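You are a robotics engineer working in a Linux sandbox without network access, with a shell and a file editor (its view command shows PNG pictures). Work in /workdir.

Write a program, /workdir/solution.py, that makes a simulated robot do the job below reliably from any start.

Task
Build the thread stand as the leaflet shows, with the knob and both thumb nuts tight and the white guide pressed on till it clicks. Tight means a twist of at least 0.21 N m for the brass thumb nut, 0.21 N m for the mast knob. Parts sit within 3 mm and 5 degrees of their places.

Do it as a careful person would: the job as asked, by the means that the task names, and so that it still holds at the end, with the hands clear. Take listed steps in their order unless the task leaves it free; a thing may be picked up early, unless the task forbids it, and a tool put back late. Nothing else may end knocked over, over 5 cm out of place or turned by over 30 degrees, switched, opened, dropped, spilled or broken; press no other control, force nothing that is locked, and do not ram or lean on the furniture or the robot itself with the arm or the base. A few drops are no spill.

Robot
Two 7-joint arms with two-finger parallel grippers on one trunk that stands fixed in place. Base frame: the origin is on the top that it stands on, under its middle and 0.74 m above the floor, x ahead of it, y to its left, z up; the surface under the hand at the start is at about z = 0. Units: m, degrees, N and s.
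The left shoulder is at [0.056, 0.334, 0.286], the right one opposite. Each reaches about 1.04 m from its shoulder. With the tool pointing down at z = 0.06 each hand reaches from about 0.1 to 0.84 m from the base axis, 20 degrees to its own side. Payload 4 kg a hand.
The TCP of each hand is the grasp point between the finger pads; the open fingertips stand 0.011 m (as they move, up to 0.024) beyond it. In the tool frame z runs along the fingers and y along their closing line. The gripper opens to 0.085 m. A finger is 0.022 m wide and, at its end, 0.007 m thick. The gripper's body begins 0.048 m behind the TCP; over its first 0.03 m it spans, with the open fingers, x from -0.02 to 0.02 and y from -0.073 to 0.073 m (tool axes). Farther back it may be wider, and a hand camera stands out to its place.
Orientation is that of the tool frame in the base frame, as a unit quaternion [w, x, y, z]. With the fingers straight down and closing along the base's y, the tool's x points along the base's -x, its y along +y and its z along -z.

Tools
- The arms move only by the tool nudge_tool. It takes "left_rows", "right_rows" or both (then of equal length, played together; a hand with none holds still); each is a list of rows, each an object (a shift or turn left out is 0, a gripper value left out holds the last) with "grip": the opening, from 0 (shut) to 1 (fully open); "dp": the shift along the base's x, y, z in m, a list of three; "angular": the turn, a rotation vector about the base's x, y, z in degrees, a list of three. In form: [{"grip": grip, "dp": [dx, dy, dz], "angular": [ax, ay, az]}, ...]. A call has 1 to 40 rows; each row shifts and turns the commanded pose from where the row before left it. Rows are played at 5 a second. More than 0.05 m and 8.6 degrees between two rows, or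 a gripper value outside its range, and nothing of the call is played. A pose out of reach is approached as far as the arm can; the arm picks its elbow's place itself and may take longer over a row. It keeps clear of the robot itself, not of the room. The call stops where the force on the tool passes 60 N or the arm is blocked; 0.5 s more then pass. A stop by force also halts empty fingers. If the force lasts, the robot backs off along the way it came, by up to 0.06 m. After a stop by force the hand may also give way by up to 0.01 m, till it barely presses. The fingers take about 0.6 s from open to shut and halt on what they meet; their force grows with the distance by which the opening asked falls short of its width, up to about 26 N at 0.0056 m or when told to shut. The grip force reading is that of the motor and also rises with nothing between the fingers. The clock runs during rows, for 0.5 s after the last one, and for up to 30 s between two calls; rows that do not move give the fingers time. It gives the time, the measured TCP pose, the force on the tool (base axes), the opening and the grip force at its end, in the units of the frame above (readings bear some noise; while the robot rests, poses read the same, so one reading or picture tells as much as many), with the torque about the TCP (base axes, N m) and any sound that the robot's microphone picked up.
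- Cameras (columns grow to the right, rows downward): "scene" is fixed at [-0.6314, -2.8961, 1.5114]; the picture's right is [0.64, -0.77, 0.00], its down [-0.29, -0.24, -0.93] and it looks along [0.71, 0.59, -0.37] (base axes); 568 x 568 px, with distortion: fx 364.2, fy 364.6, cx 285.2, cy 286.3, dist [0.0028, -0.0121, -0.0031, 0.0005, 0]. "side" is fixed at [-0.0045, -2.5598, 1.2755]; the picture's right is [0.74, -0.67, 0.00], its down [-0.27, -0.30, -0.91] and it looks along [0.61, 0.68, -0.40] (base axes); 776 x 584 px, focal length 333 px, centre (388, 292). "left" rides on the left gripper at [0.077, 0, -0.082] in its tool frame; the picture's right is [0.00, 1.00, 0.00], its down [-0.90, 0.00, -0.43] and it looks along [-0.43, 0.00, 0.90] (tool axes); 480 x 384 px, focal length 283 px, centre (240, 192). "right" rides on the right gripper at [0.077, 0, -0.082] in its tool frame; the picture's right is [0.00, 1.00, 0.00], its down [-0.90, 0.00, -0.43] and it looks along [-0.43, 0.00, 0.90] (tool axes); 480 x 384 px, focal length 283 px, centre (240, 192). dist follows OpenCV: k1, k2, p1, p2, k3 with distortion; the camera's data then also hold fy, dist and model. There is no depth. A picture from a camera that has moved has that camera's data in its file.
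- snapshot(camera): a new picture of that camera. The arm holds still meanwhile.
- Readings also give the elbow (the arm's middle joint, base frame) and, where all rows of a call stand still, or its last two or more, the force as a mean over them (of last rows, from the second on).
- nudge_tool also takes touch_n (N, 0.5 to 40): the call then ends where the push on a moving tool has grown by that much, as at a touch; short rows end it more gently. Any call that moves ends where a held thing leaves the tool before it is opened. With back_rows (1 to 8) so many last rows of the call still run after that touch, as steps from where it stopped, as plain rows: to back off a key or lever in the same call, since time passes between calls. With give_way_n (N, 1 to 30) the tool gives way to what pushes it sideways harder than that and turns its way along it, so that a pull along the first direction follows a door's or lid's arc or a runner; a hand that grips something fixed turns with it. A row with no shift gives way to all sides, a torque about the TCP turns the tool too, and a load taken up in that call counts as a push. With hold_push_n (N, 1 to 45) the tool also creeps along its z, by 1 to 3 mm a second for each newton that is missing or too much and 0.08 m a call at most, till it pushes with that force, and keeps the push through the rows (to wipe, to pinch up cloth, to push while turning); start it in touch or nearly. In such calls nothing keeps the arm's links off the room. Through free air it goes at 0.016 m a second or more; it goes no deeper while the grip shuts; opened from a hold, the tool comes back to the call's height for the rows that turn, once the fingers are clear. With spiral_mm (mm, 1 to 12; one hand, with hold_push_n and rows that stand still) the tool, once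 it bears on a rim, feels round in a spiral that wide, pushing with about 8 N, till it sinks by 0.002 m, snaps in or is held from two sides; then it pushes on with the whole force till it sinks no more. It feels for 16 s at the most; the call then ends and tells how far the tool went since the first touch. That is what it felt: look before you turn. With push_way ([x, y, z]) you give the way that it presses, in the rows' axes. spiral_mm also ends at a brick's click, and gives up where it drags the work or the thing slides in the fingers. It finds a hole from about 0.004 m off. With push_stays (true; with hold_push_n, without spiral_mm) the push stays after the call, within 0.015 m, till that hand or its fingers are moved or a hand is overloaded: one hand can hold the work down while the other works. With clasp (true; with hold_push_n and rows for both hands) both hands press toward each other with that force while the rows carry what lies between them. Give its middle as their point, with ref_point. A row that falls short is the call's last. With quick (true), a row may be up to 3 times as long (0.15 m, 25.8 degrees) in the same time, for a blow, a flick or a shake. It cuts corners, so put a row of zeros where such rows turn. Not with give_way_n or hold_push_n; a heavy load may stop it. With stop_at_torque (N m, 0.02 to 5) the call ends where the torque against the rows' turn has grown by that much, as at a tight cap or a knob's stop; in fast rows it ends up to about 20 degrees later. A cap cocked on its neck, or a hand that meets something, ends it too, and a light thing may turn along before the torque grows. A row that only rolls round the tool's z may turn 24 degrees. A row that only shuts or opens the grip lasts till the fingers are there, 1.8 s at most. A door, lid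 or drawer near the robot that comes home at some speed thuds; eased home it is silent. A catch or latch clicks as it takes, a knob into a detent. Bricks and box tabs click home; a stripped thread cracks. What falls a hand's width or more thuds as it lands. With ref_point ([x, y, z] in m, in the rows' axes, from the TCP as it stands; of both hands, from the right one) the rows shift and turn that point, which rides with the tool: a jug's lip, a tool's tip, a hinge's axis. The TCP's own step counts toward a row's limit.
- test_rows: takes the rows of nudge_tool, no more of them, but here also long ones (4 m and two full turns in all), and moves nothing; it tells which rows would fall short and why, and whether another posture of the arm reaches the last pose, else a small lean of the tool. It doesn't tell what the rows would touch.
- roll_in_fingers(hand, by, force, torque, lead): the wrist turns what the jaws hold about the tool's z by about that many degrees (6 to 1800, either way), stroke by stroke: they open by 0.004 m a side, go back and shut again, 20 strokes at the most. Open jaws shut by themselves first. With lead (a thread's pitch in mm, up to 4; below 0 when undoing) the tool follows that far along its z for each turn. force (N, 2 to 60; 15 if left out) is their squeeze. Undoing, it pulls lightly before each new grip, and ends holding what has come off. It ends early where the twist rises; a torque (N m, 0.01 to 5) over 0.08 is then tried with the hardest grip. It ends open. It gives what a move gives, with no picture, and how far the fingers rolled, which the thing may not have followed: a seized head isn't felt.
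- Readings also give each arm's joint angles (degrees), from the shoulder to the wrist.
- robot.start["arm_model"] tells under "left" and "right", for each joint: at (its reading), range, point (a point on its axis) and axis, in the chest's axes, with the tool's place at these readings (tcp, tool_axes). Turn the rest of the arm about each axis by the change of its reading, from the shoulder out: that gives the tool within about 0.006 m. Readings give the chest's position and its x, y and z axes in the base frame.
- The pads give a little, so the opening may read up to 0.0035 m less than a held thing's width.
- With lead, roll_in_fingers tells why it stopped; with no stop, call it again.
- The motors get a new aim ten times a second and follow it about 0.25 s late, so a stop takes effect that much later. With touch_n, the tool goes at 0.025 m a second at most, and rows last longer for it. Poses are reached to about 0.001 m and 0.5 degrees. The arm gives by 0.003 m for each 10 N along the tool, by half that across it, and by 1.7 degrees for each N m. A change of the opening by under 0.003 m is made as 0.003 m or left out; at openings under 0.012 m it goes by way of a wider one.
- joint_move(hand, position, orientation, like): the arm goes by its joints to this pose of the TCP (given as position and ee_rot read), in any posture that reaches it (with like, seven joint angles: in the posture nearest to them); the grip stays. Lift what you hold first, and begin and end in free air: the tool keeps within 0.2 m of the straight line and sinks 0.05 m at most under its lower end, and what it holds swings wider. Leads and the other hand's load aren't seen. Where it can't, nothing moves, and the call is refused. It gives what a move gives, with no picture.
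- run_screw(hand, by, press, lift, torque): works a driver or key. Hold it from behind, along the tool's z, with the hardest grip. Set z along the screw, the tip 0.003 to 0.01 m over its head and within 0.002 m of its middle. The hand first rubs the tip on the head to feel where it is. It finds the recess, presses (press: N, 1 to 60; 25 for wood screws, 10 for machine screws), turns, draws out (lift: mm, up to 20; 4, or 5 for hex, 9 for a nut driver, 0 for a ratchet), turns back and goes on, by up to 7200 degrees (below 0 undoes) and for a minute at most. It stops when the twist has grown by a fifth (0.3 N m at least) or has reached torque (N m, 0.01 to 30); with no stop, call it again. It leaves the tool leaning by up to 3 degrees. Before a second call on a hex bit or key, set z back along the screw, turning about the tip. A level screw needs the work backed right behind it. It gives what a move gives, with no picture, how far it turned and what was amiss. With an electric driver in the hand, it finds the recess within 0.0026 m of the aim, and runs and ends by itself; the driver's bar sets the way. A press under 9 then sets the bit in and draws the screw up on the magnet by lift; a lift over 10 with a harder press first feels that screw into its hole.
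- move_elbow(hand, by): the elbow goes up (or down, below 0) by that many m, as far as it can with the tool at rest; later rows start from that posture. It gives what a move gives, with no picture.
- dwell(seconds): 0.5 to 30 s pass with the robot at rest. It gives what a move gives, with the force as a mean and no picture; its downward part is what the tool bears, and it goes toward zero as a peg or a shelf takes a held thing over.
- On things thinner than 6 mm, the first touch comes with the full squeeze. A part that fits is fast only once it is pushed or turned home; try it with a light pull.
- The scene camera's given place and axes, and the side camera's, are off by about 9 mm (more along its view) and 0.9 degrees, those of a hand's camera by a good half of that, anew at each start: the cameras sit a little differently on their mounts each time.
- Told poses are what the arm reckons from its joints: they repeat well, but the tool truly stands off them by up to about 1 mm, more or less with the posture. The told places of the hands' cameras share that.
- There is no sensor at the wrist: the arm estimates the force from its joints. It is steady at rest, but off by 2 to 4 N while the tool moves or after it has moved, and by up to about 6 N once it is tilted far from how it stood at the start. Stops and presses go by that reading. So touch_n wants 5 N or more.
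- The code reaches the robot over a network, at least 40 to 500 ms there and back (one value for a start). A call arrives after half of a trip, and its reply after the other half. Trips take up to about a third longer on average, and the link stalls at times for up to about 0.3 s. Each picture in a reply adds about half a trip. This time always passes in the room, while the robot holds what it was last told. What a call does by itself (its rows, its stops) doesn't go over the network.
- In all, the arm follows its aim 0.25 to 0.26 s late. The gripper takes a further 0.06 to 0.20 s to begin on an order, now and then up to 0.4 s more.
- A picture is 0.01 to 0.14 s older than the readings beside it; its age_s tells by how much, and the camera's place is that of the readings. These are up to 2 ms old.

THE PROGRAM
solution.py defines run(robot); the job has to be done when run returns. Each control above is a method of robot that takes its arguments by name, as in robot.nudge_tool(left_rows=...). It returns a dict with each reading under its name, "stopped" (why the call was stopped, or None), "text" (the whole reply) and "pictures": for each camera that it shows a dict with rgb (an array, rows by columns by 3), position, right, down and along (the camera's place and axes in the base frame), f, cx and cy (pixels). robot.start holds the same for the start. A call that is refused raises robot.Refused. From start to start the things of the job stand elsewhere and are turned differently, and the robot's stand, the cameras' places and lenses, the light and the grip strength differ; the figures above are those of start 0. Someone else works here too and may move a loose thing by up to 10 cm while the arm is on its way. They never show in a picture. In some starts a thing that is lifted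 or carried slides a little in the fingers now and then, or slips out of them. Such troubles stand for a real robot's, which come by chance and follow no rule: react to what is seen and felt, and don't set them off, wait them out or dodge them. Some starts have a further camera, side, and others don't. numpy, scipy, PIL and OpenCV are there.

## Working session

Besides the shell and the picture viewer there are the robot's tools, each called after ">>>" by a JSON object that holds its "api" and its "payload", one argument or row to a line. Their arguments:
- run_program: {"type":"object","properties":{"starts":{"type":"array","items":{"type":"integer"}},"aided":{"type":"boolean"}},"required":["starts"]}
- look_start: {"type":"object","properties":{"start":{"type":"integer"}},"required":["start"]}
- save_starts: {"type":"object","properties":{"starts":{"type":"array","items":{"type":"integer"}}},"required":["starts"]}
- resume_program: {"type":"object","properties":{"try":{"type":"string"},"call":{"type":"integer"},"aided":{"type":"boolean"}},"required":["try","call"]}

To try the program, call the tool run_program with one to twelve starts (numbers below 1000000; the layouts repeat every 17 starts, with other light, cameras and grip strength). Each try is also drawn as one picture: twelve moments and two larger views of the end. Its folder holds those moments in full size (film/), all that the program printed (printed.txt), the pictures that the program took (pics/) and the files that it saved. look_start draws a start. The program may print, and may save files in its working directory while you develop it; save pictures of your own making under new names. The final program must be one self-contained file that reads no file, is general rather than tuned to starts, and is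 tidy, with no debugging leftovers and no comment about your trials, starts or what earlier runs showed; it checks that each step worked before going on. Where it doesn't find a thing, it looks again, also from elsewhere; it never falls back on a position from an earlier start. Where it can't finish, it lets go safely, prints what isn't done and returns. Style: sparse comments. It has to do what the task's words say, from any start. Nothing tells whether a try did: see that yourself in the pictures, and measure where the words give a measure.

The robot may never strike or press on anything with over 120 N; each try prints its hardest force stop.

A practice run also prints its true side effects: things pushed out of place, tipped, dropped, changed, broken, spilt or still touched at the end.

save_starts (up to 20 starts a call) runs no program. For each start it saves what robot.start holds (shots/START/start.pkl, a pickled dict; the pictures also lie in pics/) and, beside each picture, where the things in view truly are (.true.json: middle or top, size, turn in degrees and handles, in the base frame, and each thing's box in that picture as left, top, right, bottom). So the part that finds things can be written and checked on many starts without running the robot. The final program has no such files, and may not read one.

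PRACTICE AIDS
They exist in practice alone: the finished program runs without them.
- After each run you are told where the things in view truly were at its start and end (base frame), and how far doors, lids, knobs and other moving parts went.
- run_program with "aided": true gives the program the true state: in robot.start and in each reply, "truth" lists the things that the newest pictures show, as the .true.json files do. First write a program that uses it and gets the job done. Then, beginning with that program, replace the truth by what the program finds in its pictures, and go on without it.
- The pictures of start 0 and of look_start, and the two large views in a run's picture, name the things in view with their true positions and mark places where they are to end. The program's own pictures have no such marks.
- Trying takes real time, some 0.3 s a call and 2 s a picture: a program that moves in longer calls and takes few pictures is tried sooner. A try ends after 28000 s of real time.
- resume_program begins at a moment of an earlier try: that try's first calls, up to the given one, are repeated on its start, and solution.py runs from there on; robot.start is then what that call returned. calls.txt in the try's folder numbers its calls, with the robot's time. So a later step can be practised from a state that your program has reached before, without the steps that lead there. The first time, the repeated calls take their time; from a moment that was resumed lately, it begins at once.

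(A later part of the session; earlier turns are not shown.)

>>> {"api": "run_program", "payload": {
  "starts": [51,52,53,54,55,56,57,58,59,61,62,63],
  "aided": true
}}

```text
start 51: the program ran to its end; ended at 1184 s after 546 calls; force stops 0; side effects: none; picture: runs/024_start51/film.png
truly, at the start (base frame, m): cone holder middle [0.194, -0.181, 0.027], turned -156.0 degrees; cork pad middle [0.433, -0.107, 0.014], turned 45.0 degrees; tension disc middle [0.422, -0.005, 0.021], turned 45.0 degrees; tension disc middle [0.378, -0.049, 0.021], turned 45.0 degrees; purple yarn cone middle [0.228, -0.095, 0.065], turned -38.0 degrees; tension spring middle [0.337, -0.09, 0.028], turned 45.0 degrees; cork pad middle [0.809, 0.401, 0.013], turned 61.0 degrees; tension disc middle [0.641, 0.214, 0.021], turned 45.0 degrees; cone holder middle [0.725, 0.427, 0.036], turned -26.0 degrees; tension disc middle [0.685, 0.258, 0.021], turned 45.0 degrees; tension spring middle [0.726, 0.299, 0.028], turned 45.0 degrees; green mast middle [0.343, -0.194, 0.075], turned 45.0 degrees; orange yarn cone middle [0.706, 0.033, 0.056], turned -78.0 degrees; silver mast middle [0.831, 0.293, 0.079], turned 45.0 degrees; guide arm middle [0.595, 0.041, 0.022], turned 45.0 degrees; china guide middle [0.358, 0.01, 0.018], turned 122.0 degrees
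truly, at the end (base frame, m): cone holder middle [0.194, -0.181, 0.027], turned -156.0 degrees; cork pad middle [0.433, -0.107, 0.014], turned 45.0 degrees; tension disc middle [0.487, 0.022, 0.04], turned 30.0 degrees; tension disc middle [0.487, 0.023, 0.044], turned -76.0 degrees; purple yarn cone middle [0.228, -0.095, 0.065], turned -38.0 degrees; tension spring middle [0.486, 0.024, 0.055], turned 75.0 degrees; cork pad middle [0.809, 0.401, 0.013], turned 61.0 degrees; tension disc middle [0.6, 0.09, 0.041], turned 45.0 degrees; cone holder middle [0.725, 0.427, 0.036], turned -26.0 degrees; tension disc middle [0.601, 0.09, 0.045], turned -6.0 degrees; green mast middle [0.343, -0.194, 0.075], turned 45.0 degrees; orange yarn cone middle [0.706, 0.033, 0.056], turned -78.0 degrees; silver mast middle [0.831, 0.294, 0.079], turned 45.0 degrees; guide arm middle [0.597, 0.036, 0.022], turned 36.0 degrees; china guide middle [0.543, 0.056, 0.05], turned -39.0 degrees; mast knob middle [0.585, 0.304, 0.021], turned -117.0 degrees
Stopped: the brass thumb nut could not be fitted. Not done:

start 52: the program ran to its end; ended at 1684 s after 838 calls; force stops 0; side effects: none; picture: runs/024_start52/film.png
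truly, at the start (base frame, m): cone holder middle [0.273, -0.265, 0.027], turned -106.0 degrees; tension disc middle [0.422, -0.005, 0.021], turned 45.0 degrees; tension disc middle [0.378, -0.049, 0.021], turned 45.0 degrees; purple yarn cone middle [0.323, -0.004, 0.065], turned -130.0 degrees; tension spring middle [0.337, -0.09, 0.028], turned 45.0 degrees; cork pad middle [0.893, 0.211, 0.005], turned -53.0 degrees; tension disc middle [0.641, 0.214, 0.021], turned 45.0 degrees; cone holder middle [0.568, 0.452, 0.015], turned -114.0 degrees; tension disc middle [0.685, 0.258, 0.021], turned 45.0 degrees; tension spring middle [0.726, 0.299, 0.028], turned 45.0 degrees; green mast middle [0.343, -0.194, 0.075], turned 45.0 degrees; orange yarn cone middle [0.761, 0.482, 0.056], turned -106.0 degrees; silver mast middle [0.831, 0.293, 0.079], turned 45.0 degrees; guide arm middle [0.595, 0.041, 0.022], turned 45.0 degrees; china guide middle [0.491, 0.259, 0.018], turned 97.0 degrees; mast knob middle [0.697, 0.136, 0.021], turned -137.0 degrees
truly, at the end (base frame, m): cone holder middle [0.273, -0.265, 0.027], turned -106.0 degrees; cork pad middle [0.136, -0.156, 0.005], turned -139.0 degrees; purple yarn cone middle [0.323, -0.004, 0.065], turned -130.0 degrees; tension spring middle [0.338, -0.096, 0.031], turned 47.0 degrees; cork pad middle [0.893, 0.211, 0.005], turned -53.0 degrees; tension disc middle [0.592, 0.137, 0.035], turned 28.0 degrees; tension disc middle [0.592, 0.137, 0.04], turned 18.0 degrees; tension spring middle [0.726, 0.299, 0.028], turned 45.0 degrees; green mast middle [0.452, -0.101, 0.018], turned 133.0 degrees; orange yarn cone middle [0.761, 0.482, 0.056], turned -106.0 degrees; silver mast middle [0.831, 0.293, 0.079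], turned 45.0 degrees; guide arm middle [0.595, 0.041, 0.022], turned 45.0 degrees; mast knob middle [0.697, 0.136, 0.021], turned -137.0 degrees; brass thumb nut middle [0.298, -0.179, 0.016], turned 156.0 degrees; thread stand leaflet middle [0.296, 0.265, 0.133], turned 47.0 degrees
truly, parts that move: brown carton back bottom flap turns from 90 (shut) to 0 (open) degrees: 0 at the start, 0 to 0 on the way, 0 at the end; brown carton left bottom flap turns from 90 (shut) to 0 (open) degrees: 0 at the start, 0 to 0 on the way, 0 at the end
Stopped: the tension spring could not be fitted. Not done:

start 53: the program ran to its end; ended at 1403 s after 581 calls; force stops 0; side effects: none; picture: runs/024_start53/film.png
truly, at the start (base frame, m): cone holder middle [0.276, 0.035, 0.036], turned 1.0 degrees; cork pad middle [0.407, -0.166, 0.014], turned -41.0 degrees; tension disc middle [0.422, -0.005, 0.021], turned 45.0 degrees; tension disc middle [0.378, -0.049, 0.021], turned 45.0 degrees; purple yarn cone middle [0.211, -0.182, 0.06], turned 168.0 degrees; tension spring middle [0.337, -0.09, 0.028], turned 45.0 degrees; cork pad middle [0.614, 0.363, 0.014], turned -142.0 degrees; tension disc middle [0.641, 0.214, 0.021], turned 45.0 degrees; cone holder middle [0.914, 0.259, 0.027], turned 12.0 degrees; tension disc middle [0.685, 0.258, 0.021], turned 45.0 degrees; tension spring middle [0.726, 0.299, 0.028], turned 45.0 degrees; green mast middle [0.343, -0.194, 0.075], turned 45.0 degrees; orange yarn cone middle [0.715, 0.438, 0.065], turned -43.0 degrees; silver mast middle [0.831, 0.293, 0.079], turned 45.0 degrees; guide arm middle [0.595, 0.041, 0.022], turned 45.0 degrees; china guide middle [0.495, 0.271, 0.018], turned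 160.0 degrees
truly, at the end (base frame, m): cone holder middle [0.44, 0.104, 0.06], turned 7.0 degrees; cork pad middle [0.44, 0.104, 0.028], turned -5.0 degrees; tension disc middle [0.499, 0.045, 0.04], turned 74.0 degrees; purple yarn cone middle [0.44, 0.104, 0.089], turned -95.0 degrees; cone holder middle [0.533, 0.197, 0.06], turned -30.0 degrees; tension disc middle [0.593, 0.137, 0.04], turned 45.0 degrees; green mast middle [0.487, 0.151, 0.092], turned -48.0 degrees; orange yarn cone middle [0.534, 0.197, 0.089], turned -73.0 degrees; silver mast middle [0.487, 0.151, 0.206], turned 135.0 degrees; guide arm middle [0.486, 0.15, 0.262], turned 45.0 degrees; china guide middle [0.546, 0.091, 0.045], turned -2.0 degrees; mast knob middle [0.487, 0.151, 0.279], turned -85.0 degrees; brass thumb nut middle [0.499, 0.045, 0.067], turned -159.0 degrees; brass thumb nut middle [0.593, 0.138, 0.067], turned -27.0 degrees; thread stand leaflet middle [0.313, 0.286, 0.133], turned 42.0 degrees
truly, parts that move: brown carton back bottom flap turns from 90 (shut) to 0 (open) degrees: 0 at the start, 0 to 0 on the way, 0 at the end; brown carton left bottom flap turns from 90 (shut) to 0 (open) degrees: 0 at the start, 0 to 0 on the way, 0 at the end
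The thread stand is built.

start 54: the program ran to its end; ended at 1039 s after 471 calls; force stops 0; side effects: none; picture: runs/024_start54/film.png
truly, at the start (base frame, m): cone holder middle [0.131, -0.158, 0.027], turned -18.0 degrees; cork pad middle [0.426, -0.179, 0.014], turned -89.0 degrees; tension disc middle [0.387, -0.04, 0.021], turned 45.0 degrees; tension disc middle [0.343, -0.084, 0.021], turned 45.0 degrees; purple yarn cone middle [0.25, -0.005, 0.065], turned 73.0 degrees; cork pad middle [0.709, 0.168, 0.014], turned 45.0 degrees; tension disc middle [0.606, 0.179, 0.021], turned 45.0 degrees; cone holder middle [0.706, 0.381, 0.036], turned -84.0 degrees; tension disc middle [0.65, 0.223, 0.021], turned 45.0 degrees; tension spring middle [0.691, 0.264, 0.028], turned 45.0 degrees; green mast middle [0.308, -0.23, 0.075], turned 45.0 degrees; orange yarn cone middle [0.845, 0.152, 0.056], turned -70.0 degrees; silver mast middle [0.795, 0.258, 0.079], turned 45.0 degrees; guide arm middle [0.56, 0.006, 0.022], turned 45.0 degrees; china guide middle [0.496, -0.076, 0.018], turned -64.0 degrees; mast knob middle [0.677, 0.047, 0.012], turned 66.0 degrees
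truly, at the end (base frame, m): cone holder middle [0.404, 0.067, 0.06], turned 52.0 degrees; cork pad middle [0.404, 0.068, 0.028], turned -49.0 degrees; tension disc middle [0.463, 0.008, 0.04], turned 14.0 degrees; purple yarn cone middle [0.404, 0.067, 0.089], turned 33.0 degrees; cork pad middle [0.497, 0.16, 0.028], turned -5.0 degrees; tension disc middle [0.556, 0.102, 0.04], turned 23.0 degrees; green mast middle [0.45, 0.114, 0.092], turned 135.0 degrees; orange yarn cone middle [0.498, 0.162, 0.089], turned -53.0 degrees; silver mast middle [0.45, 0.114, 0.206], turned 46.0 degrees; guide arm middle [0.45, 0.114, 0.262], turned 45.0 degrees; china guide middle [0.51, 0.055, 0.045], turned 129.0 degrees; mast knob middle [0.45, 0.114, 0.279], turned -177.0 degrees; brass thumb nut middle [0.463, 0.008, 0.067], turned -152.0 degrees; brass thumb nut middle [0.557, 0.101, 0.067], turned 68.0 degrees; thread stand leaflet middle [0.295, 0.263, 0.133], turned 44.0 degrees
truly, parts that move: brown carton back bottom flap turns from 90 (shut) to 0 (open) degrees: 0 at the start, 0 to 0 on the way, 0 at the end; brown carton left bottom flap turns from 90 (shut) to 0 (open) degrees: 0 at the start, 0 to 0 on the way, 0 at the end
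The thread stand is built.

start 55: the program ran to its end; ended at 2759 s after 1067 calls; force stops 0; side effects: stand lower was dropped, not set down; stand upper was dropped, not set down; stand cone1 was dropped, not set down; stand cone0 was dropped, not set down; picture: runs/024_start55/film.png
truly, at the start (base frame, m): cone holder middle [0.197, -0.153, 0.031], turned 167.0 degrees; purple yarn cone middle [0.228, -0.046, 0.065], turned -148.0 degrees; cone holder middle [0.628, 0.454, 0.036], turned 80.0 degrees; green mast middle [0.308, -0.159, 0.075], turned 45.0 degrees; orange yarn cone middle [0.759, 0.441, 0.065], turned 101.0 degrees; silver mast middle [0.795, 0.329, 0.079], turned 45.0 degrees; thread stand leaflet middle [0.291, 0.327, 0.133], turned 47.0 degrees
truly, at the end (base frame, m): cone holder middle [0.405, 0.14, 0.06], turned -138.0 degrees; tension disc middle [0.464, 0.08, 0.04], turned 81.0 degrees; purple yarn cone middle [0.405, 0.141, 0.089], turned -173.0 degrees; cork pad middle [0.404, 0.14, 0.028], turned 55.0 degrees; cone holder middle [0.498, 0.232, 0.06], turned 59.0 degrees; tension disc middle [0.557, 0.173, 0.04], turned 113.0 degrees; green mast middle [0.451, 0.186, 0.092], turned 135.0 degrees; orange yarn cone middle [0.499, 0.232, 0.089], turned 104.0 degrees; silver mast middle [0.451, 0.186, 0.206], turned -44.0 degrees; guide arm middle [0.451, 0.186, 0.262], turned 45.0 degrees; china guide middle [0.511, 0.127, 0.045], turned -20.0 degrees; mast knob middle [0.451, 0.186, 0.279], turned 103.0 degrees; brass thumb nut middle [0.464, 0.08, 0.067], turned 176.0 degrees; brass thumb nut middle [0.557, 0.173, 0.067], turned -159.0 degrees; thread stand leaflet middle [0.291, 0.327, 0.133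], turned 47.0 degrees
truly, parts that move: brown carton back bottom flap turns from 90 (shut) to 0 (open) degrees: 0 at the start, 0 to 0 on the way, 0 at the end; brown carton left bottom flap turns from 90 (shut) to 0 (open) degrees: 0 at the start, 0 to 0 on the way, 0 at the end
The thread stand is built.

start 56: the simulator could not run this start; take another

start 57: the program ran to its end; ended at 1914 s after 801 calls; force stops 0; side effects: none; picture: runs/024_start57/film.png
truly, at the start (base frame, m): cone holder middle [0.158, -0.186, 0.031], turned 143.0 degrees; cork pad middle [0.395, -0.175, 0.014], turned -167.0 degrees; tension disc middle [0.387, -0.04, 0.021], turned 45.0 degrees; tension disc middle [0.343, -0.084, 0.021], turned 45.0 degrees; purple yarn cone middle [0.215, -0.049, 0.065], turned 113.0 degrees; tension spring middle [0.302, -0.125, 0.028], turned 45.0 degrees; cork pad middle [0.702, 0.008, 0.005], turned -82.0 degrees; tension disc middle [0.606, 0.179, 0.021], turned 45.0 degrees; cone holder middle [0.877, 0.241, 0.031], turned 169.0 degrees; tension disc middle [0.65, 0.223, 0.021], turned 45.0 degrees; tension spring middle [0.691, 0.264, 0.028], turned 45.0 degrees; green mast middle [0.308, -0.23, 0.075], turned 45.0 degrees; orange yarn cone middle [0.626, 0.369, 0.065], turned -174.0 degrees; silver mast middle [0.795, 0.258, 0.079], turned 45.0 degrees; guide arm middle [0.56, 0.006, 0.022], turned 45.0 degrees; china guide middle [0.463, -0.111, 0.018], turned -177.0 degrees
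truly, at the end (base frame, m): cone holder middle [0.405, 0.068, 0.06], turned 138.0 degrees; cork pad middle [0.404, 0.068, 0.028], turned -135.0 degrees; purple yarn cone middle [0.42, -0.136, 0.065], turned 121.0 degrees; cork pad middle [0.498, 0.162, 0.028], turned -113.0 degrees; tension disc middle [0.557, 0.102, 0.035], turned 51.0 degrees; cone holder middle [0.498, 0.162, 0.06], turned -162.0 degrees; green mast middle [0.308, -0.229, 0.075], turned 45.0 degrees; orange yarn cone middle [0.627, 0.369, 0.065], turned -174.0 degrees; silver mast middle [0.796, 0.258, 0.079], turned 45.0 degrees; guide arm middle [0.56, 0.006, 0.022], turned 45.0 degrees; thread stand leaflet middle [0.302, 0.277, 0.133], turned 44.0 degrees
truly, parts that move: brown carton back bottom flap turns from 90 (shut) to 0 (open) degrees: 0 at the start, 0 to 0 on the way, 0 at the end; brown carton left bottom flap turns from 90 (shut) to 0 (open) degrees: 0 at the start, 0 to 0 on the way, 0 at the end
Stopped: the purple yarn cone could not be fitted. Not done:

start 58: the program ran to its end; ended at 1589 s after 697 calls; force stops 0; side effects: none; picture: runs/024_start58/film.png
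truly, at the start (base frame, m): cork pad middle [0.352, -0.147, 0.014], turned -85.0 degrees; purple yarn cone middle [0.154, -0.189, 0.061], turned -55.0 degrees; cork pad middle [0.742, 0.131, 0.005], turned -102.0 degrees; tension disc middle [0.571, 0.214, 0.021], turned 45.0 degrees; cone holder middle [0.768, 0.405, 0.027], turned -62.0 degrees; tension disc middle [0.614, 0.258, 0.021], turned 45.0 degrees; green mast middle [0.272, -0.194, 0.075], turned 45.0 degrees; orange yarn cone middle [0.641, 0.508, 0.061], turned -83.0 degrees; silver mast middle [0.76, 0.293, 0.079], turned 45.0 degrees; guide arm middle [0.525, 0.041, 0.022], turned 45.0 degrees; mast knob middle [0.52, 0.279, 0.021], turned 45.0 degrees; brass thumb nut middle [0.568, 0.357, 0.016], turned -118.0 degrees; thread stand leaflet middle [0.311, 0.338, 0.133], turned 44.0 degrees; thread stand base middle [0.438, 0.127, 0.054], turned 45.0 degrees; thread stand board middle [0.453, 0.113, 0.015], turned 45.0 degrees
truly, at the end (base frame, m): cork pad middle [0.37, 0.103, 0.028], turned -63.0 degrees; purple yarn cone middle [0.37, 0.104, 0.089], turned -48.0 degrees; cork pad middle [0.462, 0.197, 0.028], turned -102.0 degrees; green mast middle [0.416, 0.15, 0.092], turned 43.0 degrees; orange yarn cone middle [0.463, 0.196, 0.089], turned -61.0 degrees; silver mast middle [0.416, 0.15, 0.206], turned 136.0 degrees; guide arm middle [0.416, 0.15, 0.262], turned 45.0 degrees; mast knob middle [0.416, 0.15, 0.279], turned -25.0 degrees; thread stand leaflet middle [0.311, 0.338, 0.133], turned 44.0 degrees
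truly, parts that move: brown carton back bottom flap turns from 90 (shut) to 0 (open) degrees: 0 at the start, 0 to 0 on the way, 0 at the end; brown carton left bottom flap turns from 90 (shut) to 0 (open) degrees: 0 at the start, 0 to 0 on the way, 0 at the end
The thread stand is built.

start 59: the program ran to its end; ended at 1562 s after 626 calls; force stops 0; side effects: none; picture: runs/024_start59/film.png
truly, at the start (base frame, m): cork pad middle [0.404, -0.183, 0.014], turned 111.0 degrees; tension disc middle [0.387, -0.04, 0.021], turned 45.0 degrees; tension disc middle [0.343, -0.084, 0.021], turned 45.0 degrees; purple yarn cone middle [0.129, -0.209, 0.056], turned -39.0 degrees; tension spring middle [0.302, -0.125, 0.028], turned 45.0 degrees; cork pad middle [0.599, 0.282, 0.014], turned 42.0 degrees; tension disc middle [0.606, 0.179, 0.021], turned 45.0 degrees; cone holder middle [0.564, 0.376, 0.032], turned -60.0 degrees; tension disc middle [0.65, 0.223, 0.021], turned 45.0 degrees; tension spring middle [0.691, 0.264, 0.028], turned 45.0 degrees; green mast middle [0.308, -0.23, 0.075], turned 45.0 degrees; orange yarn cone middle [0.634, 0.455, 0.061], turned -70.0 degrees; silver mast middle [0.795, 0.258, 0.079], turned 45.0 degrees; guide arm middle [0.56, 0.006, 0.022], turned 45.0 degrees; china guide middle [0.458, -0.074, 0.018], turned 171.0 degrees; mast knob middle [0.518, 0.241, 0.021], turned 85.0 degrees
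truly, at the end (base frame, m): cone holder middle [0.405, 0.068, 0.06], turned 130.0 degrees; tension disc middle [0.464, 0.009, 0.04], turned 62.0 degrees; purple yarn cone middle [0.405, 0.067, 0.089], turned -39.0 degrees; cork pad middle [0.499, 0.161, 0.028], turned 27.0 degrees; tension disc middle [0.557, 0.102, 0.04], turned 27.0 degrees; green mast middle [0.451, 0.115, 0.092], turned 44.0 degrees; orange yarn cone middle [0.499, 0.162, 0.089], turned -139.0 degrees; silver mast middle [0.451, 0.114, 0.206], turned 45.0 degrees; guide arm middle [0.451, 0.114, 0.262], turned 45.0 degrees; china guide middle [0.511, 0.056, 0.045], turned -114.0 degrees; mast knob middle [0.451, 0.114, 0.279], turned 132.0 degrees; brass thumb nut middle [0.557, 0.102, 0.067], turned -138.0 degrees; brass thumb nut middle [0.464, 0.009, 0.067], turned 94.0 degrees
truly, parts that move: brown carton back bottom flap turns from 90 (shut) to 0 (open) degrees: 0 at the start, 0 to 0 on the way, 0 at the end; brown carton left bottom flap turns from 90 (shut) to 0 (open) degrees: 0 at the start, 0 to 0 on the way, 0 at the end
The thread stand is built.

start 61: the program ran to its end; ended at 1776 s after 877 calls; force stops 0; side effects: stand core1 on the floor; picture: runs/024_start61/film.png
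truly, at the start (base frame, m): cone holder middle [0.272, -0.067, 0.036], turned -135.0 degrees; cork pad middle [0.39, -0.182, 0.014], turned 18.0 degrees; tension disc middle [0.387, -0.04, 0.021], turned 45.0 degrees; tension disc middle [0.343, -0.084, 0.021], turned 45.0 degrees; purple yarn cone middle [0.172, -0.084, 0.065], turned -97.0 degrees; cork pad middle [0.742, 0.064, 0.005], turned 66.0 degrees; tension disc middle [0.606, 0.179, 0.021], turned 45.0 degrees; cone holder middle [0.679, -0.017, 0.027], turned 79.0 degrees; tension disc middle [0.65, 0.223, 0.021], turned 45.0 degrees; tension spring middle [0.691, 0.264, 0.028], turned 45.0 degrees; green mast middle [0.308, -0.23, 0.075], turned 45.0 degrees; orange yarn cone middle [0.588, 0.367, 0.065], turned 27.0 degrees; silver mast middle [0.795, 0.258, 0.079], turned 45.0 degrees; guide arm middle [0.56, 0.006, 0.022], turned 45.0 degrees; china guide middle [0.32, 0.044, 0.018], turned 150.0 degrees; mast knob middle [0.653, 0.093, 0.021], turned 94.0 degrees
truly, at the end (base frame, m): cone holder middle [0.404, 0.068, 0.06], turned -169.0 degrees; cork pad middle [0.404, 0.068, 0.028], turned 50.0 degrees; purple yarn cone middle [0.172, -0.084, 0.065], turned -98.0 degrees; cork pad middle [0.497, 0.161, 0.028], turned 45.0 degrees; tension disc middle [0.556, 0.102, 0.035], turned 56.0 degrees; cone holder middle [0.999, 0.121, -0.725], turned -102.0 degrees; tension disc middle [0.557, 0.102, 0.04], turned 35.0 degrees; green mast middle [0.307, -0.23, 0.075], turned 45.0 degrees; orange yarn cone middle [0.587, 0.367, 0.065], turned 27.0 degrees; silver mast middle [0.795, 0.258, 0.079], turned 45.0 degrees; guide arm middle [0.56, 0.005, 0.022], turned 44.0 degrees; mast knob middle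 [0.71, 0.07, 0.014], turned 48.0 degrees
truly, parts that move: brown carton back bottom flap turns from 90 (shut) to 0 (open) degrees: 0 at the start, 0 to 0 on the way, 0 at the end; brown carton left bottom flap turns from 90 (shut) to 0 (open) degrees: 0 at the start, 0 to 0 on the way, 0 at the end
Stopped: the cone holder could not be fitted. Not done:

start 62: the program ran to its end; ended at 1364 s after 580 calls; force stops 0; side effects: none; picture: runs/024_start62/film.png
truly, at the start (base frame, m): cone holder middle [0.363, -0.215, 0.036], turned 122.0 degrees; cork pad middle [0.282, -0.296, 0.012], turned -137.0 degrees; tension disc middle [0.387, -0.04, 0.021], turned 45.0 degrees; tension disc middle [0.343, -0.084, 0.021], turned 45.0 degrees; purple yarn cone middle [0.154, -0.2, 0.06], turned 56.0 degrees; cork pad middle [0.63, -0.049, 0.005], turned 58.0 degrees; tension disc middle [0.606, 0.179, 0.021], turned 45.0 degrees; cone holder middle [0.672, 0.483, 0.027], turned 68.0 degrees; tension disc middle [0.65, 0.223, 0.021], turned 45.0 degrees; tension spring middle [0.691, 0.264, 0.028], turned 45.0 degrees; green mast middle [0.308, -0.23, 0.075], turned 45.0 degrees; orange yarn cone middle [0.766, 0.325, 0.065], turned -76.0 degrees; silver mast middle [0.795, 0.258, 0.079], turned 45.0 degrees; guide arm middle [0.56, 0.006, 0.022], turned 45.0 degrees; china guide middle [0.314, 0.064, 0.018], turned -93.0 degrees; mast knob middle [0.676, 0.117, 0.021], turned 20.0 degrees
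truly, at the end (base frame, m): cork pad middle [0.498, 0.161, 0.028], turned -119.0 degrees; tension disc middle [0.464, 0.008, 0.04], turned 65.0 degrees; purple yarn cone middle [0.405, 0.068, 0.089], turned 141.0 degrees; cork pad middle [0.405, 0.068, 0.028], turned 54.0 degrees; cone holder middle [0.498, 0.161, 0.06], turned -24.0 degrees; tension disc middle [0.557, 0.102, 0.04], turned 26.0 degrees; green mast middle [0.451, 0.114, 0.092], turned 42.0 degrees; orange yarn cone middle [0.498, 0.161, 0.089], turned -56.0 degrees; silver mast middle [0.451, 0.114, 0.206], turned 45.0 degrees; guide arm middle [0.451, 0.114, 0.262], turned 45.0 degrees; china guide middle [0.511, 0.055, 0.045], turned 152.0 degrees; mast knob middle [0.451, 0.114, 0.279], turned 62.0 degrees; brass thumb nut middle [0.557, 0.102, 0.067], turned 172.0 degrees; brass thumb nut middle [0.464, 0.008, 0.067], turned -8.0 degrees; thread stand leaflet middle [0.316, 0.291, 0.133], turned 49.0 degrees
truly, parts that move: brown carton back bottom flap turns from 90 (shut) to 0 (open) degrees: 0 at the start, 0 to 0 on the way, 0 at the end; brown carton left bottom flap turns from 90 (shut) to 0 (open) degrees: 0 at the start, 0 to 0 on the way, 0 at the end
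The thread stand is built.

start 63: the program ran to its end; ended at 1398 s after 589 calls; force stops 0; side effects: none; picture: runs/024_start63/film.png
truly, at the start (base frame, m): cone holder middle [0.117, -0.178, 0.019], turned -56.0 degrees; cork pad middle [0.095, -0.22, 0.005], turned -143.0 degrees; tension disc middle [0.351, -0.005, 0.021], turned 45.0 degrees; tension disc middle [0.308, -0.049, 0.021], turned 45.0 degrees; purple yarn cone middle [0.246, 0.0, 0.065], turned 1.0 degrees; tension spring middle [0.267, -0.09, 0.028], turned 45.0 degrees; cork pad middle [0.741, 0.443, 0.005], turned 0.0 degrees; tension disc middle [0.571, 0.214, 0.021], turned 45.0 degrees; cone holder middle [0.81, 0.276, 0.036], turned 178.0 degrees; tension disc middle [0.614, 0.258, 0.021], turned 45.0 degrees; tension spring middle [0.655, 0.299, 0.028], turned 45.0 degrees; green mast middle [0.272, -0.194, 0.075], turned 45.0 degrees; orange yarn cone middle [0.468, 0.525, 0.056], turned -173.0 degrees; silver mast middle [0.76, 0.293, 0.079], turned 45.0 degrees; guide arm middle [0.525, 0.041, 0.022], turned 45.0 degrees; china guide middle [0.34, 0.169, 0.018], turned -46.0 degrees
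truly, at the end (base frame, m): cone holder middle [0.37, 0.103, 0.06], turned -172.0 degrees; cork pad middle [0.369, 0.103, 0.028], turned -125.0 degrees; tension disc middle [0.428, 0.044, 0.035], turned -126.0 degrees; tension disc middle [0.428, 0.044, 0.04], turned 63.0 degrees; purple yarn cone middle [0.37, 0.103, 0.089], turned 16.0 degrees; tension spring middle [0.428, 0.045, 0.051], turned 38.0 degrees; cork pad middle [0.462, 0.197, 0.028], turned -103.0 degrees; tension disc middle [0.522, 0.137, 0.035], turned 44.0 degrees; cone holder middle [0.463, 0.196, 0.06], turned 128.0 degrees; tension disc middle [0.522, 0.137, 0.04], turned 46.0 degrees; green mast middle [0.416, 0.15, 0.092], turned 133.0 degrees; orange yarn cone middle [0.463, 0.197, 0.089], turned -14.0 degrees; silver mast middle [0.416, 0.15, 0.206], turned -44.0 degrees; guide arm middle [0.416, 0.15, 0.262], turned 45.0 degrees; china guide middle [0.475, 0.091, 0.045], turned -28.0 degrees; mast knob middle [0.416, 0.15, 0.279], turned -168.0 degrees
The thread stand is built.
```

```bash
cd /workdir && ls runs | tail -20 && wc -l src/*
```

```text
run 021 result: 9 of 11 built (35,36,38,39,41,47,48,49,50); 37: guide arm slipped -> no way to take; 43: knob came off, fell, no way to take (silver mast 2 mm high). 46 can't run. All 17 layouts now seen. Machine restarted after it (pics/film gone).
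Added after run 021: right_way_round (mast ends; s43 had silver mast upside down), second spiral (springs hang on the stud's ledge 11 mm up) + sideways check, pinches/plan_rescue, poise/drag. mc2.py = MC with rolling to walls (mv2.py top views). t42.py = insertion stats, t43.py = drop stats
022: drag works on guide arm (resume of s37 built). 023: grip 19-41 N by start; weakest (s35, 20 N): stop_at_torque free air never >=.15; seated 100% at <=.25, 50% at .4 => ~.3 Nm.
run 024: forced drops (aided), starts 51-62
021_start39
021_start41
021_start43
021_start47
021_start48
021_start49
021_start50
022_start37
023_start35
024_start51
024_start52
024_start53
024_start54
024_start55
024_start57
024_start58
024_start59
024_start61
024_start62
024_start63
  109 src/a_head.py
  152 src/b_shapes.py
  105 src/c_parts.py
  224 src/d_view.py
  150 src/e_arm.py
  212 src/f_bench.py
  129 src/g_space.py
  194 src/h_plan.py
  109 src/i_scout.py
  111 src/j_keep.py
  171 src/k_handle.py
  234 src/l_build.py
 1900 total
```

```bash
cd /workdir && cat dg.py && cat drop.py && cat mk.py && cat build.sh
```

```text
"""dg.py RUN step [maxlines]: digest of a step"""
import sys,re
L=open('runs/'+sys.argv[1].replace('s','_start')+'/log.txt').read().split('\n'); on=False; out=[]; v=''
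for l in L:
    if l.startswith('STEP'): on=l.split()[1]==sys.argv[2]
    if not on: continue
    if l.startswith('   view'): v='v'+l.split()[1]; continue
    if l.startswith('   #') or l.startswith((' true_place',' pinpoint')): continue
    l=re.sub(r'\.\d(?=[,\]])','',l); l=re.sub(r' tool \[.*?\] w [\d.]+','',l); l=l.replace(', ',',')
    for k in('tension ','brass thumb ',' yarn cone','china ','cone ','true-est '): l=l.replace(k,'')
    out.append((v+' ' if l[:6] in(' check',' seek:',' seat_',' fit_h') else '')+l.strip()[:95])
a=int(sys.argv[4]) if len(sys.argv)>4 else 0
print('\n'.join(out[a:a+int((sys.argv+[40])[3])]), f'\n({len(out)} lines)')


# dev: forced drops
DROP = {'rng': None, 'armed': False}
_bi = Builder.build_in
def build_in(self, kind, *a):
    if DROP['rng'] is None:
        DROP['rng'] = np.random.default_rng(int(abs(self.bench.board.p[0]) * 1e7) % 100000)
    DROP['armed'] = DROP['rng'].random() < (0.25 if kind is DISC else 0.45)
    _bi(self, kind, *a)
Builder.build_in = build_in
_play = Arm.play
def play(self, poses, opening=None, then=None, **o):
    b = NOW['b']
    if DROP['armed'] and b.load and b.load.arm is self and traceback.extract_stack()[-2].name == 'travel':
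        DROP['armed'] = False
        k = min(len(poses) // 2, max(0, int(DROP['rng'].integers(-2, 9))))
        _play(self, [self.aim] + poses[:k], None, min(0.085, self.width + 0.012))
        log('DROP', b.load.thing.kind.name, k, uvz((self.pose * b.load.hold)(b.load.thing.shape.middle)))
        _play(self, [self.aim], 0)
        return 'dropped'
    return _play(self, poses, opening, then, **o)
Arm.play = play
def print(*a):
    log('!!', *a)
    if str(a[0]).startswith(('Stopped', 'The thread')): _print(str(a[0])[:70])
"""mk.py [stop=N] [state=FILE] [extra.py..]: dev build"""
import sys,os,base64,pickle
os.system('sh build.sh dev.py'); s=open('solution.py').read()
for a in sys.argv[1:]:
    if a.startswith('stop='): s+=f'STOP = {a[5:]}\n'
    elif a.startswith('state='):
        d=pickle.load(open(a[6:],'rb')); d=d.get('extra',d); print('resume at call',d['now']['n']); s+=f'STATE = {base64.b64encode(pickle.dumps(d))!r}\n'
    else: s+=open(a).read()
open('solution.py','w').write(s)
cd /workdir; cat src/[a-y]_*.py > core.py; if [ -n "$1" ]; then cat core.py "$@" > solution.py; else cp core.py solution.py; fi
```

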